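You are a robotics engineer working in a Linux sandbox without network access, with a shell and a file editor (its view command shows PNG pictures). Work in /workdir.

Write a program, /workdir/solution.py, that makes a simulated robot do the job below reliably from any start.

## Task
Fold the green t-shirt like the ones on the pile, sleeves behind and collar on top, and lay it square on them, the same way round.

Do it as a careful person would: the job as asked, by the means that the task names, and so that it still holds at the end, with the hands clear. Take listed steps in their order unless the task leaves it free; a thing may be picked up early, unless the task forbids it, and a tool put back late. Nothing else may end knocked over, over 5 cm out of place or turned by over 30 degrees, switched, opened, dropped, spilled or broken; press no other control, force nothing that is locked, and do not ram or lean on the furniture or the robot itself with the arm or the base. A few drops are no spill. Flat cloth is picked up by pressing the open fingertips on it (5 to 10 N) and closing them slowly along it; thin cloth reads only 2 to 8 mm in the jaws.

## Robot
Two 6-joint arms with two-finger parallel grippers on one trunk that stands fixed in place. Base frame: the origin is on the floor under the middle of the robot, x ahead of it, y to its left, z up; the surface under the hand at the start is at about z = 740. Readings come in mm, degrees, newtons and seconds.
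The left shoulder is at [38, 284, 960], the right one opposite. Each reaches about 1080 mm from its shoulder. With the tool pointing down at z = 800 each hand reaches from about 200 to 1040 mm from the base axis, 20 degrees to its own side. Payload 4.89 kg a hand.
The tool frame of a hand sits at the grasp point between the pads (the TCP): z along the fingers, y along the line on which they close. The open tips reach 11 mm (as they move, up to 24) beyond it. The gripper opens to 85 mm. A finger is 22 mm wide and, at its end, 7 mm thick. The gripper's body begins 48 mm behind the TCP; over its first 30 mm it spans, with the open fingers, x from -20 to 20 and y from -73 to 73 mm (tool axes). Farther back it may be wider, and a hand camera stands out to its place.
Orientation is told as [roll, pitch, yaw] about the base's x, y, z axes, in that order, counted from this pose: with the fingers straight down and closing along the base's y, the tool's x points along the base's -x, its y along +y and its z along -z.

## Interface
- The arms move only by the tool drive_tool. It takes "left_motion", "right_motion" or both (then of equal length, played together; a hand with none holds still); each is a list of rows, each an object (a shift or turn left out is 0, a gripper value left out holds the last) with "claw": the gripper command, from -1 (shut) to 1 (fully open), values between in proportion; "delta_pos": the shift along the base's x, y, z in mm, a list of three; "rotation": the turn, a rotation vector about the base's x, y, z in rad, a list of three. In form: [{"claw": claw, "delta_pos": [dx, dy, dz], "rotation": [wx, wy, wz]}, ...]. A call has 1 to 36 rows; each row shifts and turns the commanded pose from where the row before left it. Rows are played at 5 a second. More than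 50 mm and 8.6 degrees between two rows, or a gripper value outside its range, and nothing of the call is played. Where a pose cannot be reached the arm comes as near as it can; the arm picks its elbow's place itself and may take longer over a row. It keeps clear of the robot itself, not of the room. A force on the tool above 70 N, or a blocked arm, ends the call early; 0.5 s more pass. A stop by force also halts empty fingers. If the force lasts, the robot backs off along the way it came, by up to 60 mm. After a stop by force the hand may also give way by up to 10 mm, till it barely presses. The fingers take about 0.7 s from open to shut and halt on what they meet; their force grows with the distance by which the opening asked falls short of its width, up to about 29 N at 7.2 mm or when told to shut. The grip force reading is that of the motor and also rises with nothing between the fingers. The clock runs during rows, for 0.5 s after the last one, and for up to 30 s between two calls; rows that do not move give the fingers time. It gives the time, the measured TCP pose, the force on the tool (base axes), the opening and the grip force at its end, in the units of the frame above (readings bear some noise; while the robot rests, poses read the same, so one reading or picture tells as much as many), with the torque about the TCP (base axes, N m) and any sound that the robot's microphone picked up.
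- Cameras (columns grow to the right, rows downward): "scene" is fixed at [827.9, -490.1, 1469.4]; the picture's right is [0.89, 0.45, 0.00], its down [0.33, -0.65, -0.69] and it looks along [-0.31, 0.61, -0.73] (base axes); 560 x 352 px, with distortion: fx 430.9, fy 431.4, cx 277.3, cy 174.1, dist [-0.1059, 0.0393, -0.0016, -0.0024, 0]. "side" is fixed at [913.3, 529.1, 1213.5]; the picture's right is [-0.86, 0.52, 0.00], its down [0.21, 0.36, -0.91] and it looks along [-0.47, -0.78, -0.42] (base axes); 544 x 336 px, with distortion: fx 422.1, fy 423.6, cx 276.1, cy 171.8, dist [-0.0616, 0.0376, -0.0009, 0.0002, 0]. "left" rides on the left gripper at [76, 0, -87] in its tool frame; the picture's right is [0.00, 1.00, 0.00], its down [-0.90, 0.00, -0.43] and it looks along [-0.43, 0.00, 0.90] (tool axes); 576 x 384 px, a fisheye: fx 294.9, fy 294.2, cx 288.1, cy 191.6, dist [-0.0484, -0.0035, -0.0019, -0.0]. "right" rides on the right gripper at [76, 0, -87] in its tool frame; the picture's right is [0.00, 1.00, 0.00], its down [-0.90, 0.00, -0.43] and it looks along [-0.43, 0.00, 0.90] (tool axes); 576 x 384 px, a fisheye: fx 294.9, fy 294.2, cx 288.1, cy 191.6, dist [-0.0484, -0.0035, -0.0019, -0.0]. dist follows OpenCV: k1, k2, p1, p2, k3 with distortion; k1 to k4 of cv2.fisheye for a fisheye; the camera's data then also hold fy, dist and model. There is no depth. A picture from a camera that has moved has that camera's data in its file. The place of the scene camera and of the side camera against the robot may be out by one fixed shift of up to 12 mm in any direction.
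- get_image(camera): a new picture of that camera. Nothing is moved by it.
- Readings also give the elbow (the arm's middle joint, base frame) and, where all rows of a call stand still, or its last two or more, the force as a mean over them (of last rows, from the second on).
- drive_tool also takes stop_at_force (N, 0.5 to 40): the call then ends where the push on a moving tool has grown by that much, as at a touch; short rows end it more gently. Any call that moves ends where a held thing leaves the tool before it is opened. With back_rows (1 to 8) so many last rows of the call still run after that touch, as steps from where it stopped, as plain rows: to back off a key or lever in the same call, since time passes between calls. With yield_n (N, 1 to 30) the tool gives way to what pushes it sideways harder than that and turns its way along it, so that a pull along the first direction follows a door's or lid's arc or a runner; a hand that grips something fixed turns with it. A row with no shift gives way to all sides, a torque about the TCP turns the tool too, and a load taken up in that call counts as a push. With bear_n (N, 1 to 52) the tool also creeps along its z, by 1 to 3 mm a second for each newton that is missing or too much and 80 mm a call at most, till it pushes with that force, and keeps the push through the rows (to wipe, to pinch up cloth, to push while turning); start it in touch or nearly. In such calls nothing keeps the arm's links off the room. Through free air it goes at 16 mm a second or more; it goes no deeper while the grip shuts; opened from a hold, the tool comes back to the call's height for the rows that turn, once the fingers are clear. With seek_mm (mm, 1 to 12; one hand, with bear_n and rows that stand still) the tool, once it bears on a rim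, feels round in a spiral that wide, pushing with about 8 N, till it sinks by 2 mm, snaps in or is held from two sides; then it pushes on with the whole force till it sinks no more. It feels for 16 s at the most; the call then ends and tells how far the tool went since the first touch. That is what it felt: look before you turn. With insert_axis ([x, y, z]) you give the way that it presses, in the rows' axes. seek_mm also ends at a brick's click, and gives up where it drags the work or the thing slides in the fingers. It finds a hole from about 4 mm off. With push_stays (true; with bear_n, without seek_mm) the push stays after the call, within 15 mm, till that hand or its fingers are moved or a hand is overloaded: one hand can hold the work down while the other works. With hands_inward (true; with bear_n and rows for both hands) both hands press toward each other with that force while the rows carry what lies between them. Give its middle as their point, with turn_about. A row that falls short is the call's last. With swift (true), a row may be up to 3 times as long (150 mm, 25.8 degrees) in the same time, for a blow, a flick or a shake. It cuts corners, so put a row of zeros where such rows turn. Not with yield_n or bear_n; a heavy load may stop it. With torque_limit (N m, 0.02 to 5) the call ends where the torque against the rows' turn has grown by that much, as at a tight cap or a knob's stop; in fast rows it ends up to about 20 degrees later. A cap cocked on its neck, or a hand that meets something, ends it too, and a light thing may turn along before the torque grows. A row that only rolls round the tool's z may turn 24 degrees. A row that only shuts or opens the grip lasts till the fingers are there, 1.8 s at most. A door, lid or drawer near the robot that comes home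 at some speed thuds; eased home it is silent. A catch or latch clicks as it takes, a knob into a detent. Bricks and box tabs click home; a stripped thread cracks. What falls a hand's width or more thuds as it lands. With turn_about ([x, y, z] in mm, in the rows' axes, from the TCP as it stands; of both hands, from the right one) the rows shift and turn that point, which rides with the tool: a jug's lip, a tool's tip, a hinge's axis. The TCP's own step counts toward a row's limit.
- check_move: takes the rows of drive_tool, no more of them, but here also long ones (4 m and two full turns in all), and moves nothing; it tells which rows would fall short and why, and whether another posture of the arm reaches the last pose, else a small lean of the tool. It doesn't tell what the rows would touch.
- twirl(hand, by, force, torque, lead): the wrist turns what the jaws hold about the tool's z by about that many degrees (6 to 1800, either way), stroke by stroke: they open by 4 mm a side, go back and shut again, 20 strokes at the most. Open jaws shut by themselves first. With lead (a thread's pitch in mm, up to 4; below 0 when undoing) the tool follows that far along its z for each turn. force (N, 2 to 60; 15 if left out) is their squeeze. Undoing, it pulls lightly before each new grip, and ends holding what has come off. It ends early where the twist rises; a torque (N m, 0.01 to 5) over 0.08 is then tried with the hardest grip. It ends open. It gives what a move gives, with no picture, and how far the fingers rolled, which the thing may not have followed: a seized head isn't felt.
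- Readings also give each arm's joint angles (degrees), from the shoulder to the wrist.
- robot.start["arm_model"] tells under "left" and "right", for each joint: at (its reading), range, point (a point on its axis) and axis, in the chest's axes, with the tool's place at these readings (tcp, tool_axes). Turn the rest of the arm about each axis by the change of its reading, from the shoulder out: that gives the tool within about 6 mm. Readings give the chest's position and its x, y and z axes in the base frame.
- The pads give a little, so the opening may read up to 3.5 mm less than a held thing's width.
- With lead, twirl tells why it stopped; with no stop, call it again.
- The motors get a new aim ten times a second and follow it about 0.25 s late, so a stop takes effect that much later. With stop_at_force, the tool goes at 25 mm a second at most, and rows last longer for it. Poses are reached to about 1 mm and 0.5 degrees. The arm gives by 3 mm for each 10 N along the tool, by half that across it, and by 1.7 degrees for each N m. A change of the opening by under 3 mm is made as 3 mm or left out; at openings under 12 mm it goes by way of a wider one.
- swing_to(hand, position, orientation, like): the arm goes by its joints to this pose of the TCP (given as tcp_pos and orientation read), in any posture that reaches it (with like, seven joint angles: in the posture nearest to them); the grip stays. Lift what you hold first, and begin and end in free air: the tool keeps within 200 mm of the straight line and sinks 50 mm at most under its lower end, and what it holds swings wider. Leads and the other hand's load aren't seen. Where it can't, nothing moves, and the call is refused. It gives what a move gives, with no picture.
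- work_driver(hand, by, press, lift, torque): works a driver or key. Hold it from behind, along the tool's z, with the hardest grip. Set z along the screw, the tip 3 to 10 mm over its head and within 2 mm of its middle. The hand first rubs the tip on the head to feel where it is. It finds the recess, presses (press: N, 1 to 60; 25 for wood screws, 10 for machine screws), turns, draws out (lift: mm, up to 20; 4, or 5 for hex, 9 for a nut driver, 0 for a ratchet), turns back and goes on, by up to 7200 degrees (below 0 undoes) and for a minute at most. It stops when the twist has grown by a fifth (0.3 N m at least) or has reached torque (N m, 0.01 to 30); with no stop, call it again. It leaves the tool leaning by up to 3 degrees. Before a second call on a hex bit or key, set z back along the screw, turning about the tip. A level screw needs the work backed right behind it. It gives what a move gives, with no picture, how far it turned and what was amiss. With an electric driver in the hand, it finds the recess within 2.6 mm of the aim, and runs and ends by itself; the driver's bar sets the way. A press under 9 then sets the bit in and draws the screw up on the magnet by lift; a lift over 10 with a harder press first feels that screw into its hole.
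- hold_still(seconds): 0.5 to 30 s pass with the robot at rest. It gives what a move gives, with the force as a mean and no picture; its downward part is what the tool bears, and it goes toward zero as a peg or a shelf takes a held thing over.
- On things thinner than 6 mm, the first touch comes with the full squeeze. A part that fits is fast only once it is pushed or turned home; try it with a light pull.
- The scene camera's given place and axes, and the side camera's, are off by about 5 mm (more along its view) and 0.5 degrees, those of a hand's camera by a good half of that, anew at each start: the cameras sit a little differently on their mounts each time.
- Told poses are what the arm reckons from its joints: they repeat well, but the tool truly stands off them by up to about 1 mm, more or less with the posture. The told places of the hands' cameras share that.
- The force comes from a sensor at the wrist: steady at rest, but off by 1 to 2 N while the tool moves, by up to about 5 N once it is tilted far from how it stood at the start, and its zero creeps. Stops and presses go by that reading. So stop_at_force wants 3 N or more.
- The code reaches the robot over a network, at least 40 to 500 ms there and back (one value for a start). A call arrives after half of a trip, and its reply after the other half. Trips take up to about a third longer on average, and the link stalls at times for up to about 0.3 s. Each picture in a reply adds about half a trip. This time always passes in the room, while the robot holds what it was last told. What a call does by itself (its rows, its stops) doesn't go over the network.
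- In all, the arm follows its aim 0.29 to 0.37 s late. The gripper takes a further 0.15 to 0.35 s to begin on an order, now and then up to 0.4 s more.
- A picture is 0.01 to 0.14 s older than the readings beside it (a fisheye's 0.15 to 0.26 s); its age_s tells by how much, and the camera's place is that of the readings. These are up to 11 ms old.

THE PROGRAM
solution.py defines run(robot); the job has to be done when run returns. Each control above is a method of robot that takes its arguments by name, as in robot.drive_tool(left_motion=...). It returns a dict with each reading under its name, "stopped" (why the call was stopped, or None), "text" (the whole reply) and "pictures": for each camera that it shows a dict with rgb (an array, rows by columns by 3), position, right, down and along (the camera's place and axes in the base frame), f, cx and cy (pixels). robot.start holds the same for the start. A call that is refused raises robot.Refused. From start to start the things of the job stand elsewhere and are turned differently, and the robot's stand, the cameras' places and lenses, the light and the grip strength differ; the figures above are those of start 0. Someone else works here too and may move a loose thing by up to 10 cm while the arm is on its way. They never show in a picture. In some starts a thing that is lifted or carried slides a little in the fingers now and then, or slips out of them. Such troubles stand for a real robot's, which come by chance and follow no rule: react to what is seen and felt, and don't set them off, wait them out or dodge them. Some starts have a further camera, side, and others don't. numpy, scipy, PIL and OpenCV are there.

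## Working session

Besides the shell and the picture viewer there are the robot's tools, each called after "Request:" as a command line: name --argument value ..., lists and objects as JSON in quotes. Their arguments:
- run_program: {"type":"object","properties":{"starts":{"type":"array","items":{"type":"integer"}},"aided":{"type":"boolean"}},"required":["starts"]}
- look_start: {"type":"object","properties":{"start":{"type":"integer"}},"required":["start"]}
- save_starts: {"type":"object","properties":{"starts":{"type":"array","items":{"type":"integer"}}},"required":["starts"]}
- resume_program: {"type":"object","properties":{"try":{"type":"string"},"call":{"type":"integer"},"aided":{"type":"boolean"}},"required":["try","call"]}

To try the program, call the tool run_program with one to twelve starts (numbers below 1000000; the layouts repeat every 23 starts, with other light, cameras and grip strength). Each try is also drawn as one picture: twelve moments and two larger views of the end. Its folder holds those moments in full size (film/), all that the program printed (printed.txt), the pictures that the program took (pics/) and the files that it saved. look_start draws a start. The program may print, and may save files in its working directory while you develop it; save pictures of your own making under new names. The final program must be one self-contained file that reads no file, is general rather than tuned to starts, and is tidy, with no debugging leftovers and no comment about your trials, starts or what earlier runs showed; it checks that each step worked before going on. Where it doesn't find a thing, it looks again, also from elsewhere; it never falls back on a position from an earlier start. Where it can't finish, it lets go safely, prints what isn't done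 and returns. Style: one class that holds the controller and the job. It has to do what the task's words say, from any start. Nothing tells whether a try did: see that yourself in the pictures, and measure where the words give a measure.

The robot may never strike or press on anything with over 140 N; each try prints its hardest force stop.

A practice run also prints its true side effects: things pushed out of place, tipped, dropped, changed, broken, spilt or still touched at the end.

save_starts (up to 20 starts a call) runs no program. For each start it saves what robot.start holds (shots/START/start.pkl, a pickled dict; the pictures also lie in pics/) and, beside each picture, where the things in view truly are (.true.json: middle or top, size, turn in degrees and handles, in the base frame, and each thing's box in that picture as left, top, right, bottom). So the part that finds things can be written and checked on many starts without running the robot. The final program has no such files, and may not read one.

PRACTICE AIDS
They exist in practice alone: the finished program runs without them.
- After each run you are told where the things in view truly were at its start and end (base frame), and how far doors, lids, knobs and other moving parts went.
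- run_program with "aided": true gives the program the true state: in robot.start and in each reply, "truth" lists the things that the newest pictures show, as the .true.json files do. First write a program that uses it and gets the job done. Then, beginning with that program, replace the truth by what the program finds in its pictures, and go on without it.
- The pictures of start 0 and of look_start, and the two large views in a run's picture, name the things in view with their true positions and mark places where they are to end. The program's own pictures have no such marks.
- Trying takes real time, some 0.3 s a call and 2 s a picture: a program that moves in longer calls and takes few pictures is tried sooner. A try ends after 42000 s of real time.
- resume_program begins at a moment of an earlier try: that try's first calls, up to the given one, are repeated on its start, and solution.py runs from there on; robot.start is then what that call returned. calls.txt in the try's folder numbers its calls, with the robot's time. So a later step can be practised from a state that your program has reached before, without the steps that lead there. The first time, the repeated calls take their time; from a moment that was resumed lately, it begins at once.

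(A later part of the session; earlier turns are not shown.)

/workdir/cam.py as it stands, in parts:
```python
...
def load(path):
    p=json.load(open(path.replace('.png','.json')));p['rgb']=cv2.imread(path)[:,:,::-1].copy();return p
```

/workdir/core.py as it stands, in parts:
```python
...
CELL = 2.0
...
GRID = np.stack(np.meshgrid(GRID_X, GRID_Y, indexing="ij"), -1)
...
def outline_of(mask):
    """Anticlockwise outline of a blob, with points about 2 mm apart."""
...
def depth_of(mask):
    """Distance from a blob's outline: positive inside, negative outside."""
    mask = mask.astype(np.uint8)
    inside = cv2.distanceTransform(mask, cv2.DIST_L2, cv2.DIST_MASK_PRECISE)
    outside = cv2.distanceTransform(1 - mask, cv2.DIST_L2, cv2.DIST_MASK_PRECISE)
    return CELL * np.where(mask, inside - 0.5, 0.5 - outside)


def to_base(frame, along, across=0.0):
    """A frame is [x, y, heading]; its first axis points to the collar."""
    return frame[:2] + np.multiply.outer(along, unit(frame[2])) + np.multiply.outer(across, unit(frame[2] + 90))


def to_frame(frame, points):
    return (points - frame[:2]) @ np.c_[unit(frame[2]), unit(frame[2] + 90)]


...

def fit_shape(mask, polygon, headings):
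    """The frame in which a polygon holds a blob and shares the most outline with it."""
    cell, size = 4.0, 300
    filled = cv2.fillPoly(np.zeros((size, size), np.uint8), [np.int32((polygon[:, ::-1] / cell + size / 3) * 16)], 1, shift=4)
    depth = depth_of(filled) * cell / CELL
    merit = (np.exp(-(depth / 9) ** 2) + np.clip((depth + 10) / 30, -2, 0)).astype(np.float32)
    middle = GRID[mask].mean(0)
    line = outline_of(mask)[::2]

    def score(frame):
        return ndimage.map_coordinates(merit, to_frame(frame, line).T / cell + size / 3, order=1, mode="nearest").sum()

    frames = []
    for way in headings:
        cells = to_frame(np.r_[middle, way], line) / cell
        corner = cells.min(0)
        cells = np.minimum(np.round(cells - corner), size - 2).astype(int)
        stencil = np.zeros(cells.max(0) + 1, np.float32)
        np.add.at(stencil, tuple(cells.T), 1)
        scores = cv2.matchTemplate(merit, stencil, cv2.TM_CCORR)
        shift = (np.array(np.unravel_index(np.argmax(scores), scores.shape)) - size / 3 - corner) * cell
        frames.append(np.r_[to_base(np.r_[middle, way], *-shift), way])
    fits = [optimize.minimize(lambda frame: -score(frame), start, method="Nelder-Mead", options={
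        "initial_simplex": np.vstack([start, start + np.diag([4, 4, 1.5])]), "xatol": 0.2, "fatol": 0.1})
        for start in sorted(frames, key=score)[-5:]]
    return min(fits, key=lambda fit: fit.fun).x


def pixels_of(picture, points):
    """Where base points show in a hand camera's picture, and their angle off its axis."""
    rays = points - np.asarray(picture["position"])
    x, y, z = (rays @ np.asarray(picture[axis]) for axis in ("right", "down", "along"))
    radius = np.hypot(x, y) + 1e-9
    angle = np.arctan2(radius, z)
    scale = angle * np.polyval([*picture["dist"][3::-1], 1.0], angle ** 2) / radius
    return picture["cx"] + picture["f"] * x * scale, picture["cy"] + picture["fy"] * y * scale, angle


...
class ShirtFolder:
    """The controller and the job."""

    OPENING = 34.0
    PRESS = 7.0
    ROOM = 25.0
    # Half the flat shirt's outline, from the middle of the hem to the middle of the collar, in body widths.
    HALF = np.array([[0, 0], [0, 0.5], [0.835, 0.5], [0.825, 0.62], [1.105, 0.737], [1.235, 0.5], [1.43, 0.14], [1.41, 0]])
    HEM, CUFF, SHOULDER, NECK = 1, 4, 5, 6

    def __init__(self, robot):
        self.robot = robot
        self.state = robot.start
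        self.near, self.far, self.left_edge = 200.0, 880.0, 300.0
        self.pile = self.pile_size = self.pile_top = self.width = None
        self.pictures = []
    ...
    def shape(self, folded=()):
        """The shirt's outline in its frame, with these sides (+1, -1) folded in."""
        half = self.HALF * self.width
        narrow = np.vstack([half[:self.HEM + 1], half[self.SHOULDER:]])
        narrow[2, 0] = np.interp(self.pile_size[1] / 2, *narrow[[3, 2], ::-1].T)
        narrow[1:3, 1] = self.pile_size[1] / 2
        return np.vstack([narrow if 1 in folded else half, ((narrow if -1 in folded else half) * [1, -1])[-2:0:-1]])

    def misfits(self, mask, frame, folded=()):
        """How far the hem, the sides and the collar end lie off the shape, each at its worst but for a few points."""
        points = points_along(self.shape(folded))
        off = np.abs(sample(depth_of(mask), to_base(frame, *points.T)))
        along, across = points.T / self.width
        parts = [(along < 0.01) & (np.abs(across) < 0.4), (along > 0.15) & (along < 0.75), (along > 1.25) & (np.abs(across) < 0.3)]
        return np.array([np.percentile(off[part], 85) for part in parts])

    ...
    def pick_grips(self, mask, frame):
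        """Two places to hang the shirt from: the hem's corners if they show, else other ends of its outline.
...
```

```bash
cd /workdir; cat dev.py var.py mock.py view.py crop.py t1.py mont.py; cat tmp/stands.json
```

```text
import time, json, traceback
class Dev(ShirtFolder):
    def __init__(s, robot):
        super().__init__(robot); s.t0=time.time(); s.k=0; s.truth={t['name']:t for t in robot.start.get('truth',[])}
    def note(s,text,mask=None,**kw):
        open('log.txt','a').write(f"[{s.state['t']:.0f}s w{time.time()-s.t0:.0f}] {text}\n")
    def snap(s,hand):
        r=s.robot.get_image(camera=hand)
        for t in r.get('truth',[]) or []: s.truth[t['name']]=t
        return {**r['pictures'][hand],'opening':s.state[f'{hand}_finger_gap']}
    def extra(s,*cams):
        for c in cams:
            if c in s.robot.start['pictures']: s.robot.get_image(camera=c)
    def before_release(s,plan):
        s.note('gaps %s %s'%(s.state['left_finger_gap'],s.state['right_finger_gap']))
        s.extra('scene','side',*plan)
    def dump(s,tag,mask,pts=(),h=TABLE+3,pictures=None):
        pictures=pictures or s.pictures
        views=[top_view(p,h) for p in pictures];w=sum(t for _,t in views)
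        im=(sum(c*t[...,None] for c,t in views)/np.maximum(w,1e-12)[...,None]).astype('u1')
        s.k+=1;g=s.truth.get('green t-shirt',{})
        np.savez_compressed(f'v{s.k:02d}_{tag}.npz',im=im,mask=mask,pts=np.array(pts),truth=json.dumps(s.truth),table=[s.near,s.far,s.left_edge],pile=np.r_[s.pile,s.pile_size,s.pile_top])
        s.note(f"view {s.k} {tag} area {mask.sum()*4/1e3:.0f} T {g.get('own_corners')} neck {g.get('neck')} top {g.get('top_z')} open {g.get('lies_open')}")
    def job(s):
        s.survey()
        s.note('true pile %s'%s.truth.get('folded red t-shirt'))
        v=min(VAR,key=lambda v:abs(v['pile'][0]-s.pile[0])+abs(v['pile'][1]-s.pile[1]));s.note(str(v));s.__dict__.update({k:x for k,x in v.items() if k!='pile'})
        c=GRID[s.cloth(TABLE+25)].mean(0);h=TABLE+12;ok=False
        for attempt in range(5):
            s.look(c,330 if attempt==0 else 430,130 if attempt==0 else 160);mask=s.cloth(h)
            frame=fit_shape(mask,s.shape(),range(0,360,6));mis=s.misfits(mask,frame);pr=s.print_area();places,hem=s.pick_grips(mask,frame)
            s.dump('u',mask,list(places)+list(to_base(frame,*s.shape().T)),h);s.note(f'fit {frame.round()} mis {mis.round()} print {pr:.0f} hem {hem}')
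            if pr<600 and (mis<[42,16,18]).all() and abs(wrap(frame[2],180))<15: ok=True;break
            if attempt==4: break
            try: c=s.spread(mask,places,hem,pr>600,h);h=TABLE+3
            except Setback as e:
                s.note('SETBACK %s | %s'%(e,s.state['stopped']));s.let_go(HANDS,40);c=(s.pose('left')+s.pose('right'))[:2]/2
        if not ok: return
        folded=()
        for side in (1,-1):
            s.fold_side(mask,frame,side);folded+=(side,)
            s.look(to_base(frame,220.),400,130);mask=s.cloth(TABLE+8)
            frame=fit_shape(mask,s.shape(folded),frame[2]+np.arange(-12,13,3));s.dump('side',mask,to_base(frame,*s.shape(folded).T),TABLE+8)
            s.note(f'fit {frame.round()} mis {s.misfits(mask,frame,folded).round()}')
        c=s.fold_half(mask,frame)
        c=to_base(frame,100.)
        pics=s.look_at_pile(s.pile[:2]);s.find_pile(pics)
        s.look(c,330,110);mask=s.cloth(TABLE+22)
        line=to_frame(frame,outline_of(mask));lo,hi=np.percentile(line,[2,98],axis=0)
        pf=np.r_[to_base(frame,*((lo+hi)/2)),frame[2]+180];s.dump('packet',mask,[to_base(pf,a*(hi-lo)[0]/2,b*(hi-lo)[1]/2) for a in(-1,1) for b in(-1,1)],TABLE+22);s.note(f'packet {pf.round()} {(hi-lo).round()}')
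        s.extra('scene','side')
        s.lay_on_pile(mask,pf,hi-lo)
        pics=s.look_at_pile(s.pile[:2]);mask=s.cloth(s.pile_top+25,pics);s.dump('done',mask,[to_base(s.pile,a*s.pile_size[0]/2,b*s.pile_size[1]/2) for a in(-1,1) for b in(-1,1)],s.pile_top+25,pics)
        line=to_frame(s.pile,outline_of(mask));s.note('final %s'%np.percentile(line,[2,98],axis=0).round().tolist())
        s.extra('scene','side')
def run(robot):
    d=Dev(robot)
    try: d.job()
    except Exception as e:
        d.note(traceback.format_exc()+d.state['text']);print('EXC',str(e)[:100])

VAR=[{'pile': [620.0, -420.0], 'OPENING': 26, 'LEAN': 20, 'DROP': 12, 'INSET': 16, 'LEAN2': 25, 'OPEN3': 44, 'INSET3': 12, 'SLOW': 28, 'RISE': 0, 'BITE': 13}, {'pile': [764.0, -506.0], 'OPENING': 34, 'LEAN': 20, 'DROP': 12, 'INSET': 16, 'LEAN2': 25, 'OPEN3': 32, 'INSET3': 8, 'SLOW': 44, 'RISE': 0, 'BITE': 13}, {'pile': [804.0, -118.0], 'OPENING': 26, 'LEAN': 40, 'DROP': 16, 'INSET': 11, 'LEAN2': 45, 'OPEN3': 44, 'INSET3': 22, 'SLOW': 18, 'RISE': 0, 'BITE': 13}, {'pile': [490.0, -348.0], 'OPENING': 34, 'LEAN': 20, 'DROP': 12, 'INSET': 11, 'LEAN2': 45, 'OPEN3': 56, 'INSET3': 14, 'SLOW': 28, 'RISE': 15, 'BITE': 13}, {'pile': [722.0, -378.0], 'OPENING': 26, 'LEAN': 20, 'DROP': 12, 'INSET': 16, 'LEAN2': 25, 'OPEN3': 44, 'INSET3': 12, 'SLOW': 44, 'RISE': 15, 'BITE': 13}, {'pile': [775.0, -289.0], 'OPENING': 34, 'LEAN': 40, 'DROP': 16, 'INSET': 16, 'LEAN2': 25, 'OPEN3': 32, 'INSET3': 8, 'SLOW': 18, 'RISE': 15, 'BITE': 13}, {'pile': [373.0, -338.0], 'OPENING': 26, 'LEAN': 20, 'DROP': 12, 'INSET': 11, 'LEAN2': 45, 'OPEN3': 44, 'INSET3': 22, 'SLOW': 28, 'RISE': 0, 'BITE': 17}, {'pile': [822.0, -339.0], 'OPENING': 34, 'LEAN': 20, 'DROP': 12, 'INSET': 11, 'LEAN2': 45, 'OPEN3': 56, 'INSET3': 14, 'SLOW': 44, 'RISE': 0, 'BITE':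 17}, {'pile': [473.0, -546.0], 'OPENING': 26, 'LEAN': 40, 'DROP': 16, 'INSET': 16, 'LEAN2': 25, 'OPEN3': 44, 'INSET3': 12, 'SLOW': 18, 'RISE': 0, 'BITE': 17}, {'pile': [494.0, -376.0], 'OPENING': 34, 'LEAN': 20, 'DROP': 12, 'INSET': 16, 'LEAN2': 25, 'OPEN3': 32, 'INSET3': 8, 'SLOW': 28, 'RISE': 15, 'BITE': 17}, {'pile': [590.0, 20.0], 'OPENING': 26, 'LEAN': 20, 'DROP': 12, 'INSET': 11, 'LEAN2': 45, 'OPEN3': 44, 'INSET3': 22, 'SLOW': 44, 'RISE': 15, 'BITE': 17}, {'pile': [547.0, -320.0], 'OPENING': 34, 'LEAN': 40, 'DROP': 16, 'INSET': 11, 'LEAN2': 45, 'OPEN3': 56, 'INSET3': 14, 'SLOW': 18, 'RISE': 15, 'BITE': 17}]
import sys,json,pickle,os,time,importlib.util,numpy as np,cv2
from scipy.spatial.transform import Rotation as Rot
spec=importlib.util.spec_from_file_location('sol','/workdir/solution.py');S=importlib.util.module_from_spec(spec);spec.loader.exec_module(S)
ST=json.load(open('/workdir/tmp/stands.json'))
HALF=S.ShirtFolder.HALF*304
def full(h): return np.vstack([h,(h*[1,-1])[::-1]])
class Refused(Exception): pass
class Mock:
    Refused=Refused
    def __init__(s,n,flip=False):
        s.S=ST[str(n)];s.start=pickle.load(open(f'/workdir/shots/{n}/start.pkl','rb'));s.st={k:v for k,v in s.start.items() if k!='pictures'}
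        s.p={h:np.array(s.st[h+'_tcp_pos']) for h in S.HANDS};s.R={h:Rot.identity() for h in S.HANDS};s.gap={h:85.2 for h in S.HANDS}
        s.t=0;s.stage=0;s.c=np.array(s.S['heap']);a=np.linspace(0,6.28,20);s.poly=S.to_base(np.r_[s.c,-55.],np.cos(a)*130,np.sin(a)*85);s.hem=[s.c,s.c]
        s.start['truth']=s.truth();s.flip=flip;s.minroom=999;s.minslack=999;s.calls=0
        cam=s.start['pictures']['left'];r,c=np.indices((384,576));u=(c-cam['cx'])/cam['f'];v=(r-cam['cy'])/cam['fy'];d=np.hypot(u,v)+1e-9;t=d.copy()
        for _ in range(8): t=d/np.polyval([*cam['dist'][3::-1],1],t*t)
        t=np.minimum(t,1.5);s.rays=np.dstack([u/d*np.sin(t),v/d*np.sin(t),np.cos(t)]);s.cam=cam;s.white=False;s.cz=742
    def truth(s):
        return [dict(name='folded red t-shirt',centre=[*s.S['pile'],771]),dict(name='green t-shirt',own_corners=[[*s.hem[0],741],[*s.hem[1],741],[0,0,0],[0,0,0]])]
    def reply(s):
        o=dict(t=s.t,stopped=None,text='',pictures={},truth=s.truth())
        d=np.linalg.norm(s.p['left']-s.p['right']);T=max(0,d-272)*.2*(s.gap['left']<5 and s.gap['right']<5 and s.stage<2)
        for h in S.HANDS:
            o[h+'_tcp_pos']=s.p[h].round(1).tolist();o[h+'_orientation']=s.R[h].as_euler('xyz',degrees=True).round(1).tolist();o[h+'_finger_gap']=s.gap[h]
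            o[h+'_wrist_force']=[0,-S.SIDE[h]*T,0];o[h+'_grasp_force']=0
        return o
    def pose(s,h):
        f=S.ShirtFolder.__new__(S.ShirtFolder);f.state=s.reply();return S.ShirtFolder.pose(f,h)
    def drive_tool(s,left_motion=None,right_motion=None,**kw):
        M={h:m for h,m in(('left',left_motion),('right',right_motion)) if m};n={len(m) for m in M.values()};assert len(n)==1;n=n.pop();assert 1<=n<=36
        json.dumps([M,kw]);s.calls+=1;rel=[]
        for i in range(n):
            for h,m in M.items():
                dp=np.array(m[i].get('delta_pos',[0,0,0]),float);dr=np.array(m[i].get('rotation',[0,0,0]),float)
                assert np.linalg.norm(dp)<=50 and np.degrees(np.linalg.norm(dr))<=8.6,(dp,dr)
                s.p[h]=s.p[h]+dp;s.R[h]=Rot.from_rotvec(dr)*s.R[h]
                if 'claw' in m[i]:
                    g=(m[i]['claw']+1)*42.6;assert -1<=m[i]['claw']<=1
                    if s.gap[h]<5 and g>10 and 'bear_n' not in kw: rel.append(h)
                    s.gap[h]=max(g,3)
            (a,r,sa),(b,_,sb)=[S.arm_balls(h,s.pose(h)) for h in S.HANDS];room=S.room_between(a,b,r)[0]
            if room<5 and room<s.minroom-3: print('   !! room',round(room),s.pose('left').round(),s.pose('right').round())
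            if min(sa,sb)<-14 and min(sa,sb)<s.minslack-5: print('   !! slack',sa,sb,s.pose('left').round(),s.pose('right').round())
            s.minroom=min(s.minroom,room);s.minslack=min(s.minslack,sa[0],sb[0])
        s.t+=n*.2+.8
        if s.stage<2 and len(M)==2 and s.gap['left']<5 and s.gap['right']<5 and s.p['left'][2]<800 and 'bear_n' not in kw and not rel:
            m=(s.pose('left')+s.pose('right'))[:2]/2;th=180 if m[0]>s.S['near']+300 and m[0]>600 else 0
            if s.stage==0:
                s.f=np.r_[m+(-410,-60),20.];q=full(HALF);q[:,1]=np.minimum(q[:,1],152);s.poly=S.to_base(s.f,*q.T);s.white=s.flip
            else: s.f=np.r_[m-15*S.unit(th),th];s.poly=S.to_base(s.f,*full(HALF).T);s.white=False
        if rel: s.released(rel)
        return s.reply()
    def released(s,hs):
        p=s.pose(hs[0])[:2]
        if s.stage==0:
            s.stage=1
        elif s.stage==1: s.stage=2
        elif s.stage in(2,3):
            s.part=getattr(s,'part',0)+len(hs)
            if s.part>=2:
                s.part=0;q=S.to_frame(s.f,s.poly);k=np.sign(S.to_frame(s.f,p)[1]) if len(hs)==2 and 0 else (1 if s.stage==2 else -1)
                q[:,1]=k*np.minimum(k*q[:,1],90);s.poly=S.to_base(s.f,*q.T);s.stage+=1
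        elif s.stage==4:
            s.part+=len(hs)
            if s.part<2: return
            q=S.to_frame(s.f,s.poly)
            if S.to_frame(s.f,p)[0]<200: q=q[q[:,0]>100];q=np.vstack([[(206,90)],q,[(206,-90)]]);q[:,0]=412-q[:,0]
            else: q[:,0]=np.maximum(q[:,0],196)
            s.poly=S.to_base(s.f,*q.T);s.stage=5
        elif s.stage==5:
            s.poly=S.to_base(np.r_[s.S['pile'],s.S['yaw']],*full(np.array([(-113,0),(-113,93),(90,93),(114,54),(97,28),(96,0.)])).T);s.cz=790;s.stage=6
    def get_image(s,camera):
        s.t+=.4;o=s.reply()
        if camera not in S.HANDS: return o
        A=s.R[camera].as_matrix()@np.diag([-1,1,-1]);pos=s.p[camera]+A@[76,0,-87];ax=[A@v for v in([0,1,0],[-.9026,0,-.4305],[-.4305,0,.9026])]
        d=s.rays@np.array(ax);im=np.full((384,576,3),60,'u1')
        def paint(poly,z,col):
            k=np.where(d[...,2]<-.01,(z-pos[2])/np.minimum(d[...,2],-.01),1e5);P=pos[:2]+d[...,:2]*k[...,None]
            m=np.zeros((1400,2400),'u1');cv2.fillPoly(m,[np.round(np.c_[poly[:,1]+1200,poly[:,0]]).astype('i4')],255)
            im[cv2.remap(m,(P[...,1]+1200).astype('f4'),P[...,0].astype('f4'),cv2.INTER_LINEAR)>127]=col
        n,l=s.S['near'],s.S['left'];paint(np.array([(n,l),(n+700,l),(n+700,-1190),(n,-1190)]),740,(220,170,110))
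        paint(S.to_base(np.r_[s.S['pile'],s.S['yaw']],*full(np.array([(-109,0),(-109,88),(90,88),(109,54),(97,28),(96,0.)])).T),778,(190,70,65))
        paint(s.poly,s.cz,(70,150,90))
        if s.white: paint(S.to_base(s.f,*full(np.array([(210,0),(210,25),(260,25),(260,0.)])).T),742,(240,240,240))
        o['pictures']={camera:{**s.cam,'rgb':im,'position':pos,'right':ax[0],'down':ax[1],'along':ax[2]}};return o
if __name__=='__main__':
    os.makedirs('/workdir/tmp/mock',exist_ok=True);os.chdir('/workdir/tmp/mock')
    for a in sys.argv[1:]:
        print('=====',a);open('log.txt','a').write('===== '+a+'\n');m=Mock(int(a.rstrip('f')),a.endswith('f'));t=time.time();S.run(m);print('RESULT',a,'stage',m.stage,'t',round(m.t),'calls',m.calls,'room',round(m.minroom),'slack',round(m.minslack),'cpu',round(time.time()-t))
import sys,json,numpy as np,cv2
# view.py out cols size half files...
out,cols,size,half=sys.argv[1],int(sys.argv[2]),int(sys.argv[3]),int(sys.argv[4]);ims=[]
for f in sys.argv[5:]:
    d=np.load(f);m=d['mask'];im=d['im'][...,::-1].copy();r,c=np.nonzero(m);cr,cc=(r.min()+r.max())/2,(c.min()+c.max())/2
    k=size/half # px per cell
    M=np.array([[-k,0,size/2+k*cc],[0,-k,size/2+k*cr]]);o=cv2.warpAffine(im,M,(size,size),flags=cv2.INTER_CUBIC)
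    g=np.median(im[m],0).max();o=cv2.convertScaleAbs(o,alpha=min(2.2,165/g))
    px=lambda p:tuple(int(v) for v in M@[(p[1]+900)/2,(p[0]-100)/2,1])
    T=json.loads(str(d['truth'])).get('green t-shirt')
    if T:
        for p,col in zip(T['own_corners']+[T['neck']],[(0,0,255),(255,0,255),(255,0,0),(255,255,0),(0,0,0)]): cv2.circle(o,px(p),3,col,1)
    for p in d['pts']: cv2.drawMarker(o,px(p),(0,255,255),0,7,1)
    cv2.putText(o,f.split('/')[-2].replace('_start','.')+' '+f.split('/')[-1][:-4],(3,12),0,.42,(255,0,0),1);ims.append(o)
while len(ims)%cols: ims.append(np.zeros_like(ims[0]))
cv2.imwrite(out,np.vstack([np.hstack(ims[i:i+cols]) for i in range(0,len(ims),cols)]),[1,90])
import sys,json,cv2,numpy as np
from cam import *
# crop.py out cols size halfmm  file:x,y,z ...   crop round a projected base point
out,cols,size,half=sys.argv[1],int(sys.argv[2]),int(sys.argv[3]),float(sys.argv[4]);ims=[]
for a in sys.argv[5:]:
    f,p=a.split(':');p=np.array(p.split(','),float);J=json.load(open(f.replace('.png','.json')));im=cv2.imread(f)
    r=p-np.array(J['position']);x,y,z=(r@np.array(J[k]) for k in('right','down','along'));u,v=J['cx']+J['f']*x/z,J['cy']+J['f']*y/z;k=size/2/(J['f']*half/z)
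    o=cv2.warpAffine(im,np.array([[k,0,size/2-k*u],[0,k,size*.375-k*v]]),(size,int(size*.75)),flags=cv2.INTER_CUBIC)
    cv2.putText(o,f.split('/')[1].replace('_start','.')+' '+f.split('/')[-1][:-4],(3,12),0,.42,(0,255,255),1);ims.append(o)
while len(ims)%cols: ims.append(np.zeros_like(ims[0]))
cv2.imwrite(out,np.vstack([np.hstack(ims[i:i+cols]) for i in range(0,len(ims),cols)]),[1,90])
import sys,glob,json,numpy as np,cv2,time
import core as C
def pic(f,op=85.2):
    J=json.load(open(f.replace('.png','.json')));J['rgb']=cv2.imread(f)[...,::-1].copy();J['opening']=op;return J
class R: start={'t':0}
if __name__=='__main__':
  ST=json.load(open('tmp/stands.json'))
  for d in sorted(glob.glob('runs/005_start*')):
    s=C.ShirtFolder(R);s.pictures=[pic(f) for f in sorted(glob.glob(d+'/pics/00[2356]_*.png'))];s.find_table();n=d.split('start')[1]
    print(n,s.near,s.far-s.near,s.left_edge,ST[n]['near'],ST[n]['left'])
  s.pile_size=np.array([219,177.]);s.width=304.
  for f in ['13/v04_flat','19/v05_flat','9/v04_flat','10/v04_flat','13/v03_drawn','19/v02_drawn']:
    m=np.load(f'runs/005_start{f}.npz')['mask'];t=time.time();fr=C.fit_shape(m,s.shape(),range(0,360,6));print(f,fr.round(),s.misfits(m,fr).round(),s.pick_grips(m,fr),round(time.time()-t,2))
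  for f,fo in [('13/v05_side',(1,)),('13/v06_side',(1,-1)),('19/v06_side',(1,)),('19/v07_side',(1,-1))]:
    m=np.load(f'runs/005_start{f}.npz')['mask'];fr=C.fit_shape(m,s.shape(fo),range(150,210,3));print(f,fr.round(),s.misfits(m,fr,fo).round())
import sys,cv2,numpy as np
# mont.py out cols width files...
out,cols,w=sys.argv[1],int(sys.argv[2]),int(sys.argv[3]);fs=sys.argv[4:]
ims=[]
for f in fs:
    i=cv2.imread(f);h=int(round(w*i.shape[0]/i.shape[1]))
    i=cv2.resize(i,(w,h),interpolation=cv2.INTER_AREA if w<i.shape[1] else cv2.INTER_CUBIC)
    cv2.putText(i,'/'.join(f.split('/')[-3:])[-28:].replace('.png','').replace('pics/',''),(3,12),0,.42,(0,255,255),1);ims.append(i)
H=max(i.shape[0] for i in ims)
ims=[cv2.copyMakeBorder(i,0,H-i.shape[0],0,0,0) for i in ims]
while len(ims)%cols: ims.append(np.zeros_like(ims[0]))
cv2.imwrite(out,np.vstack([np.hstack(ims[i:i+cols]) for i in range(0,len(ims),cols)]),[1,90])
{"0": {"near": 452, "left": 388, "pile": [620.0, -420.0], "yaw": 7.0, "heap": [764.0, -17.0]}, "1": {"near": 400, "left": 392, "pile": [582.0, -309.0], "yaw": -14.0, "heap": [687.0, -9.0]}, "2": {"near": 448, "left": 300, "pile": [764.0, -506.0], "yaw": -15.0, "heap": [771.0, -96.0]}, "3": {"near": 496, "left": 684, "pile": [804.0, -118.0], "yaw": 7.0, "heap": [758.0, 242.0]}, "4": {"near": 200, "left": 488, "pile": [490.0, -348.0], "yaw": -6.0, "heap": [498.0, 144.0]}, "5": {"near": 496, "left": 396, "pile": [750.0, -385.0], "yaw": -12.0, "heap": [801.0, -78.0]}, "6": {"near": 496, "left": 332, "pile": [808.0, -502.0], "yaw": 26.0, "heap": [737.0, -37.0]}, "7": {"near": 516, "left": 412, "pile": [722.0, -378.0], "yaw": -11.0, "heap": [780.0, -71.0]}, "8": {"near": 500, "left": 448, "pile": [790.0, -412.0], "yaw": 13.0, "heap": [707.0, 47.0]}, "9": {"near": 448,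 "left": 436, "pile": [775.0, -289.0], "yaw": 30.0, "heap": [761.0, 63.0]}, "10": {"near": 440, "left": 444, "pile": [642.0, -418.0], "yaw": 9.0, "heap": [747.0, 74.0]}, "11": {"near": 220, "left": 488, "pile": [373.0, -338.0], "yaw": -13.0, "heap": [512.0, 104.0]}, "12": {"near": 500, "left": 436, "pile": [822.0, -339.0], "yaw": -26.0, "heap": [823.0, -26.0]}, "13": {"near": 396, "left": 352, "pile": [721.0, -354.0], "yaw": -25.0, "heap": [746.0, -29.0]}, "14": {"near": 256, "left": 360, "pile": [473.0, -546.0], "yaw": 23.0, "heap": [499.0, -75.0]}, "15": {"near": 260, "left": 344, "pile": [488.0, -490.0], "yaw": -27.0, "heap": [535.0, -119.0]}, "16": {"near": 396, "left": 384, "pile": [613.0, -367.0], "yaw": -17.0, "heap": [744.0, -60.0]}, "17": {"near": 312, "left": 384, "pile": [494.0, -376.0], "yaw": 25.0, "heap": [615.0, -71.0]}, "18": {"near": 200, "left": 380, "pile": [531.0, -366.0], "yaw": 3.0, "heap": [506.0, -83.0]}, "19": {"near": 400, "left": 436, "pile": [730.0, -425.0], "yaw": 3.0, "heap": [720.0, 63.0]}, "20": {"near": 304, "left": 788, "pile": [590.0, 20.0], "yaw": 15.0, "heap": [583.0, 400.0]}, "21": {"near": 216, "left": 388, "pile": [547.0, -320.0], "yaw": 6.0, "heap": [517.0, -80.0]}, "22": {"near": 204, "left": 384, "pile": [483.0, -488.0], "yaw": -31.0, "heap": [481.0, -69.0]}}
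```

```bash
cd /workdir; ls runs/006_start23 runs/006_start26; python3 view.py tmp/a.jpg 4 300 330 runs/006_*/v02_u.npz; cat runs/006_start23/log.txt | cut -c1-260
```

```text
runs/006_start23:
calls.txt
film
film.png
log.txt
pics
printed.txt
solution.py
v01_u.npz
v02_u.npz
v03_u.npz
v04_side.npz
v05_side.npz
v06_packet.npz

runs/006_start26:
calls.txt
film
film.png
log.txt
pics
printed.txt
solution.py
v01_u.npz
v02_u.npz
v03_u.npz
v04_u.npz
v05_u.npz
[4s w20] table from x 444 to 1140, up to y 388
[9s w39] pile at [ 614. -426.    7.], [217. 176.] mm, top 772
[9s w39] true pile {'name': 'folded red t-shirt', 'centre': [620.0, -420.0, 771.0], 'size': [189.0, 229.0, 21.0], 'yaw': -83.0, 'tilt': 0, 'foot_top_z': [761.0, 782.0]}
[9s w39] {'pile': [620.0, -420.0], 'OPENING': 26, 'LEAN': 20, 'DROP': 12, 'INSET': 16, 'LEAN2': 25, 'OPEN3': 44, 'INSET3': 12, 'SLOW': 28, 'RISE': 0, 'BITE': 13}
[14s w60] shared 0.23
[14s w60] view 1 u area 34 T [[783.0, -16.0, 741.0], [728.0, 22.0, 741.0], [693.0, 45.0, 745.0], [855.0, -56.0, 741.0]] neck [715.0, 86.0, 741.0] top 813.0 open 0.24
[14s w60] fit [ 464. -164.   10.] mis [256. 219.  71.] print 0 hem False
[18s w72] left drift [-2.  2.] error 0.03
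[18s w75] right drift [-2.  2.] error 0.04
[44s w1299] pinched 3.6 mm at [684.  78. 740. -37.  -0.  -0.], 6.9 mm at [871. -64. 743. -37.  -0.   0.]
[49s w1562] span 235 tension 1.05 slack -0.20
[51s w1614] span 253 tension 0.30 slack -0.20
[52s w1667] span 279 tension 0.65 slack -0.20
[53s w1712] span 297 tension 2.25 slack -0.20
[53s w1712] gaps 3.6 5.0
[59s w2030] gaps 3.6 5.0
[66s w2169] shared 0.56
[66s w2169] view 2 u area 108 T [[639.0, -181.0, 743.0], [572.0, 98.0, 742.0], [740.0, 149.0, 741.0], [921.0, -125.0, 741.0]] neck [917.0, 110.0, 742.0] top 783.0 open 0.7
[66s w2169] fit [588. -52.  18.] mis [ 6.  7. 68.] print 0 hem True
[71s w2190] left drift [0. 0.] error 0.02
[71s w2192] right drift [4. 4.] error 0.03
[77s w2462] pinched 1.7 mm at [575.  83. 743. -75.  -0.   0.], 2.6 mm at [ 648. -170.  742.  105.   -0.    0.]
[82s w2660] span 260 tension 0.45 slack -0.05
[84s w2696] span 278 tension 0.55 slack -0.05
[85s w2722] span 296 tension 2.25 slack -0.05
[85s w2722] gaps 1.7 2.6
[92s w2892] gaps 1.7 2.6
[98s w2984] shared 0.69
[98s w2984] view 3 u area 138 T [[461.0, -154.0, 744.0], [464.0, 147.0, 742.0], [772.0, 161.0, 741.0], [778.0, -150.0, 741.0]] neck [877.0, 17.0, 742.0] top 768.0 open 0.92
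[98s w2984] fit [460.   5. 359.] mis [ 5. 13. 15.] print 0 hem True
[103s w2997] right drift [-2.  0.] error 0.03
[103s w2999] left drift [4. 2.] error 0.01
[108s w3178] pinched 2.3 mm at [489. 134. 742.  -1.  -0.  -0.], 3.6 mm at [799. 165. 743.  -1.  -0.   0.]
[110s w3517] gaps 3.3 2.3
[117s w3682] view 4 side area 105 T [[460.0, -154.0, 745.0], [461.0, 53.0, 753.0], [783.0, 55.0, 749.0], [778.0, -150.0, 741.0]] neck [877.0, 16.0, 742.0] top 768.0 open 0.7
[117s w3682] fit [457.   5. 358.] mis [ 5. 10. 16.]
[121s w3693] left drift [6. 4.] error 0.02
[121s w3695] right drift [4. 2.] error 0.02
[126s w3800] pinched 2.0 mm at [ 487. -126.  742.   -2.   -0.    0.], 5.0 mm at [ 795. -150.  744.   -3.   -0.    0.]
[128s w3870] gaps 2.0 3.3
[135s w3994] view 5 side area 79 T [[457.0, -46.0, 761.0], [461.0, 52.0, 753.0], [783.0, 55.0, 749.0], [792.0, -67.0, 764.0]] neck [876.0, 13.0, 742.0] top 771.0 open 0.53
[135s w3994] fit [453.   9. 357.] mis [ 5. 15. 14.]
[140s w4010] left drift [4. 0.] error 0.02
[140s w4013] right drift [10.  0.] error 0.03
[145s w4170] pinched 4.0 mm at [848.  53. 744. -93.   0.  -0.], 3.3 mm at [824. -70. 744.  87.  -0.  -0.]
[150s w4364] gaps 3.6 2.6
[159s w4490] pile at [ 614. -426.    7.], [217. 177.] mm, top 771
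[163s w4503] view 6 packet area 42 T [[451.0, -48.0, 754.0], [451.0, 55.0, 750.0], [574.0, 83.0, 755.0], [535.0, -50.0, 749.0]] neck [437.0, 25.0, 742.0] top 776.0 open 0.3
[163s w4503] packet [534.   1. 537.] [217. 216.]
[170s w4523] right drift [ 6. -2.] error 0.27
[170s w4523] Traceback (most recent call last):
  File "solution.py", line 793, in run
    try: d.job()
         ~~~~~^^
  File "solution.py", line 787, in job
    s.lay_on_pile(mask,pf,hi-lo)
    ~~~~~~~~~~~~~^^^^^^^^^^^^^^^
  File "solution.py", line 726, in lay_on_pile
    self.pinch({"right": best[1][0]}, mask, {"right": unit(frame[2])}, opening, TABLE + 22)
    ~~~~~~~~~~^^^^^^^^^^^^^^^^^^^^^^^^^^^^^^^^^^^^^^^^^^^^^^^^^^^^^^^^^^^^^^^^^^^^^^^^^^^^^
  File "solution.py", line 551, in pinch
    drifts = {hand: self.drift_at(hand, mask, pose[:2], height) for hand, pose in poses.items()}
                    ~~~~~~~~~~~~~^^^^^^^^^^^^^^^^^^^^^^^^^^^^^^
  File "solution.py", line 544, in drift_at
    raise Setback("the cloth is not where it was seen")
<run_path>.Setback: the cloth is not where it was seen
t: 170.0
left_tcp_pos: [430.3, 479.4, 1124.9]
left_orientation: [0.1, -0.1, -0.2]
left_wrist_force: [0.5, 0.1, -0.2]
left_ft_torque: [-0.03, 0.08, 0.0]
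left_finger_gap: 43.9
left_grasp_force: 0.0
left_joint angles: [-30.0, -19.5, 0.0, 108.6, 89.2, 90.1, -30.2]
left_elbow: [-59.2, 343.0, 1361.1]
right_tcp_pos: [631.5, -3.8, 849.6]
right_orientation: [0.2, 0.2, 87.2]
right_wrist_force: [-0.1, -0.6, 0.5]
right_ft_torque: [0.09, -0.02, 0.01]
right_finger_gap: 43.6
right_grasp_force: 0.0
right_joint angles: [25.2, 37.8, 0.0, 83.5, 121.1, 90.1, -62.1]
right_elbow: [292.9, -302.9, 1295.9]
left joints allow a turn about the tool's z of: [140.0, -200.0]
right joints allow a turn about the tool's z of: [230.0, -110.0]
chest position: [-0.1, 0.0, 960.0]
chest axes: [[1.0, 0.0, 0.0], [0.0, 1.0, 0.0], [0.0, 0.0, 1.0]]
```

View /workdir/tmp/a.jpg

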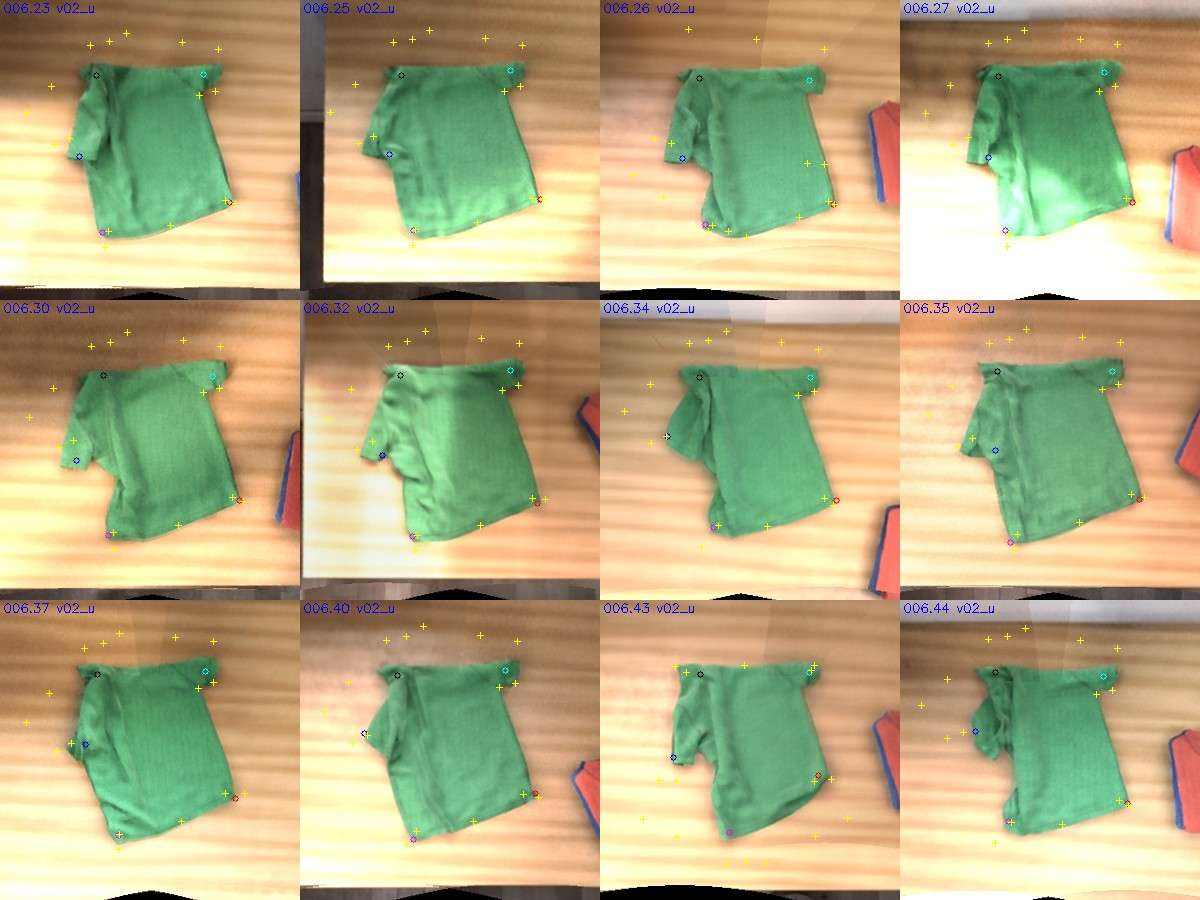

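```bash
cd /workdir; for d in runs/006_*; do echo -n "${d##*start}: "; grep -E "span|pinched|fit" $d/log.txt | awk '/span/{printf "%s:%s ",$4,$6} /fit/{printf "| "}' ; echo; done; python3 view.py tmp/a.jpg 5 240 330 runs/006_start{26,34,43,44}/v0[345]_u.npz runs/006_start{32,25,30}/v03_u.npz 2>&1 | tail -1
```

```text
23: | 235:1.05 253:0.30 279:0.65 297:2.25 | 260:0.45 278:0.55 296:2.25 | | | 
25: | 235:0.60 253:0.55 271:0.60 289:1.15 307:2.25 | 260:0.60 278:0.50 296:2.30 | | | 
26: | 242:0.10 268:0.55 286:1.00 304:1.85 | 260:0.40 286:1.75 | | | 
27: | 245:0.60 263:0.00 289:1.20 | 263:0.35 281:1.20 | | | 
30: | 236:0.05 262:-0.30 288:0.45 306:1.15 324:4.00 | 266:0.50 284:0.80 302:1.50 | | | 
32: | 235:0.25 261:0.45 279:0.90 297:1.45 | 259:0.25 277:0.90 295:2.15 | | | 
34: | 222:0.30 248:0.25 274:1.50 | 234:0.50 252:0.10 270:0.05 288:1.60 | 254:0.25 280:1.15 298:3.15 | 267:1.05 285:1.10 303:2.70 | 
35: | 229:-0.40 255:-0.10 281:0.80 299:2.25 | 258:0.50 276:0.50 294:1.85 | | | 
37: | 227:0.80 245:0.90 263:0.80 281:2.45 | 242:0.50 260:0.55 278:0.85 296:2.90 | 278:0.15 296:1.40 | | | 
40: | 222:0.25 248:0.65 266:1.05 284:1.80 | 243:0.20 261:0.20 279:0.90 297:2.30 | 275:0.50 293:0.95 311:3.30 | 275:0.35 293:0.85 311:3.90 | 
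43: | 226:-0.01 252:0.44 270:1.49 | 267:0.70 285:1.50 | 265:0.20 283:0.60 301:1.90 | 269:0.70 287:1.64 | 
44: | 224:0.15 250:0.50 268:1.10 286:2.90 | 234:0.65 252:0.85 270:1.90 | 257:0.05 275:1.10 293:4.70 | 256:0.25 282:0.85 300:3.15 | 
```

View /workdir/tmp/a.jpg

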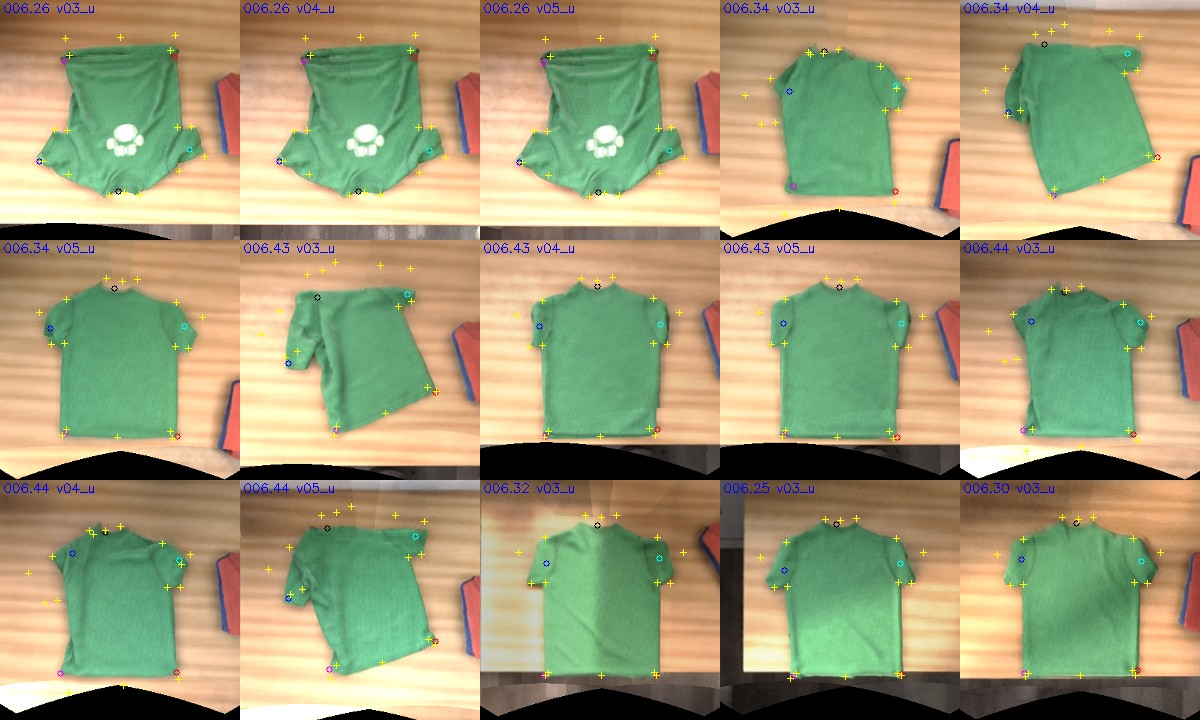

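```bash
cd /workdir; cp core.py tmp/core_006.py; python3 - <<'E'
import re
s=open('core.py').read()
s=s.replace('''def fit_shape(mask, polygon, headings):
    """The frame in which a polygon holds a blob and shares the most outline with it."""''','''def fit_shape(mask, polygon, headings, held=None):
    """The frame in which a polygon holds a blob and shares the most outline with it.
    The outline along the second axis of the frame `held` is a fold, and does not count."""''')
s=s.replace('''    line = outline_of(mask)[::2]

''','''    line = outline_of(mask)[::2]
    if held is not None and (to_frame(held, line)[:, 0] < -45).mean() > 0.3:
        line = line[to_frame(held, line)[:, 0] < -45]

''')
s=s.replace("[1.235, 0.5], [1.43, 0.14], [1.41, 0]])","[1.245, 0.5], [1.39, 0.15], [1.345, 0]])")
open('core.py','w').write(s)
E
cat > t2.py <<'E'
import glob,json,numpy as np,core as C
from t1 import R
s=C.ShirtFolder(R);s.pile_size=np.array([219,177.]);s.width=304.;s.note=lambda *a,**k:None
for f in sorted(glob.glob('runs/006_*/v02_u.npz'))+['runs/006_start%s_u.npz'%k for k in('34/v04','43/v03','44/v05','40/v04')]:
    d=np.load(f);m=d['mask'];T=np.array(json.loads(str(d['truth']))['green t-shirt']['own_corners'])[:2,:2]
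    held=np.r_[C.GRID[m][:,0].max()-10,0,0];fr=C.fit_shape(m,s.shape(),range(0,360,6),held);p,h=s.pick_grips(m,fr)
    print(f[14:20],fr.round(),s.misfits(m,fr).round(),h,[int(np.linalg.norm(T-q,axis=1).min()) for q in p],'len',int(held[0]-C.GRID[m][:,0].min()))
for f in sorted(glob.glob('runs/006_*/v0[345]_u.npz')):
    m=np.load(f)['mask'];fr=C.fit_shape(m,s.shape(),range(0,360,6));print(f[14:20],fr.round(),s.misfits(m,fr).round(),end=' | ')
E
python3 t2.py
```

```text
23/v02 [588. -51.  18.] [ 6.  7. 64.] True [14, 7] len 374
25/v02 [579. -54.  19.] [ 5.  9. 67.] True [5, 17] len 378
26/v02 [644. 187.  17.] [ 6. 27. 68.] True [15, 12] len 370
27/v02 [443. -53.  20.] [ 6. 15. 62.] True [11, 16] len 388
30/v02 [636. -64.  21.] [ 5. 26. 67.] True [25, 17] len 386
32/v02 [570.  43.  22.] [ 5. 19. 59.] True [10, 14] len 392
34/v02 [440.  -7.  18.] [ 7. 46. 62.] True [8, 22] len 368
35/v02 [643. -18.  22.] [ 6. 10. 60.] True [19, 13] len 396
37/v02 [444. -73.  24.] [ 5.  6. 62.] True [3, 21] len 400
40/v02 [442. -43.  20.] [ 6.  9. 69.] True [13, 21] len 386
43/v02 [452. 353.  19.] [11. 42. 69.] True [9, 23] len 380
44/v02 [635. -95. 106.] [  4.  45. 154.] True [14, 297] len 362
34/v04 [420. -27.  20.] [ 5.  6. 43.] True [13, 22] len 414
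43/v03 [445. 313.  24.] [ 5. 16. 65.] True [6, 22] len 392
44/v05 [419. -11.  18.] [ 5. 20. 42.] True [19, 15] len 398
40/v04 [318.  17.  -3.] [ 5.  6. 13.] True [12, 12] len 432
23/v03 [459.   6.  -1.] [ 5. 14.  6.] | 25/v03 [436.   1. 362.] [4. 6. 7.] | 26/v03 [1012.  231.  181.] [20.  9.  8.] | 26/v04 [1012.  230.  181.] [21.  8.  9.] | 26/v05 [1011.  229.  181.] [21.  8. 10.] | 27/v03 [328.   3.  -0.] [ 6. 11.  6.] | 30/v03 [502.  -4. 361.] [ 2. 12.  7.] | 32/v03 [441. 101.   0.] [ 3. 10.  6.] | 32/v04 [407. 119. 359.] [26.  9.  4.] | 32/v05 [368. 141.  -1.] [62. 11.  4.] | 34/v03 [333.  43.  -1.] [ 5. 16. 37.] | 34/v04 [420. -27.  20.] [ 5.  6. 43.] | 34/v05 [327.  46. 358.] [ 2. 10. 19.] | 35/v03 [501.  47.  -0.] [12. 15. 11.] | 37/v03 [322.  -1.   1.] [10. 11.  5.] | 37/v04 [309.   4. 361.] [14. 13.  8.] | 40/v03 [319.   5. 361.] [ 3.  6. 10.] | 40/v04 [316.  17. 357.] [ 3.  6. 11.] | 40/v05 [315.  12.  -1.] [ 3.  6. 11.] | 43/v03 [444. 313.  24.] [ 4. 16. 65.] | 43/v04 [321. 411.   1.] [ 1. 15.  4.] | 43/v05 [319. 400.  -1.] [ 2. 13.  5.] | 44/v03 [312.  37.   5.] [26. 23.  8.] | 44/v04 [317.  41.  -1.] [ 4. 10. 30.] | 44/v05 [419. -12.  17.] [ 4. 19. 43.] | 
```

```bash
cd /workdir; python3 - <<'E'
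s=open('core.py').read()
a=s.index('def fit_shape');b=s.index('def pixels_of')
s=s[:a]+'''def fit_shape(mask, polygon, headings, held=None):
    """The frame in which a polygon holds a blob and shares the most outline with it.
    `held` is a frame on the edge that the hands laid down last; that edge is a fold and is not shared."""
    cell, size = 4.0, 300
    filled = cv2.fillPoly(np.zeros((size, size), np.uint8), [np.int32((polygon[:, ::-1] / cell + size / 3) * 16)], 1, shift=4)
    depth = (depth_of(filled) * cell / CELL).astype(np.float32)
    middle = GRID[mask].mean(0)
    line = outline_of(mask)[::2]
    free = np.ones(len(line)) if held is None else 1.0 * (to_frame(held, line)[:, 0] < -45)
    terms = [(np.exp(-(depth / 9) ** 2), free), (np.clip((depth + 10) / 30, -2, 0), np.ones(len(line)))]

    def score(frame):
        cells = to_frame(frame, line).T / cell + size / 3
        return sum(ndimage.map_coordinates(merit, cells, order=1, mode="nearest") @ weights for merit, weights in terms)

    frames = []
    for way in headings:
        cells = to_frame(np.r_[middle, way], line) / cell
        corner = cells.min(0)
        cells = np.minimum(np.round(cells - corner), size - 2).astype(int)
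        scores = 0
        for merit, weights in terms:
            stencil = np.zeros(cells.max(0) + 1, np.float32)
            np.add.at(stencil, tuple(cells.T), weights)
            scores = scores + cv2.matchTemplate(merit, stencil, cv2.TM_CCORR)
        shift = (np.array(np.unravel_index(np.argmax(scores), scores.shape)) - size / 3 - corner) * cell
        frames.append(np.r_[to_base(np.r_[middle, way], *-shift), way])
    fits = [optimize.minimize(lambda frame: -score(frame), start, method="Nelder-Mead", options={
        "initial_simplex": np.vstack([start, start + np.diag([4, 4, 1.5])]), "xatol": 0.2, "fatol": 0.1})
        for start in sorted(frames, key=score)[-5:]]
    return min(fits, key=lambda fit: fit.fun).x


'''+s[b:]
open('core.py','w').write(s)
E
python3 t2.py | head -16 | cut -c1-70; python3 view.py tmp/a.jpg 4 300 170 runs/006_*/v0*_packet.npz runs/006_*/v0*_done.npz
```

```text
23/v02 [588. -51.  18.] [ 6.  7. 64.] True [14, 7] len 374
25/v02 [579. -54.  19.] [ 5.  9. 67.] True [5, 17] len 378
26/v02 [643. 187.  17.] [ 5. 27. 68.] True [15, 12] len 370
27/v02 [444. -53.  20.] [ 6. 15. 62.] True [11, 16] len 388
30/v02 [636. -64.  21.] [ 5. 26. 67.] True [25, 17] len 386
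32/v02 [570.  43.  22.] [ 5. 19. 59.] True [10, 14] len 392
34/v02 [440.  -7.  18.] [ 7. 45. 62.] True [8, 22] len 368
35/v02 [643. -18.  22.] [ 6.  9. 60.] True [19, 13] len 396
37/v02 [444. -73.  24.] [ 5.  6. 62.] True [3, 21] len 400
40/v02 [442. -43.  20.] [ 6.  9. 69.] True [13, 21] len 386
43/v02 [452. 353.  19.] [11. 42. 69.] True [9, 23] len 380
44/v02 [448.  11.  16.] [ 5. 46. 72.] True [9, 14] len 362
34/v04 [421. -27.  20.] [ 5.  6. 43.] True [13, 22] len 414
43/v03 [445. 313.  24.] [ 5. 16. 65.] True [6, 22] len 392
44/v05 [419. -12.  18.] [ 5. 20. 42.] True [19, 15] len 398
40/v04 [318.  17.  -3.] [ 5.  6. 13.] True [12, 12] len 432
```

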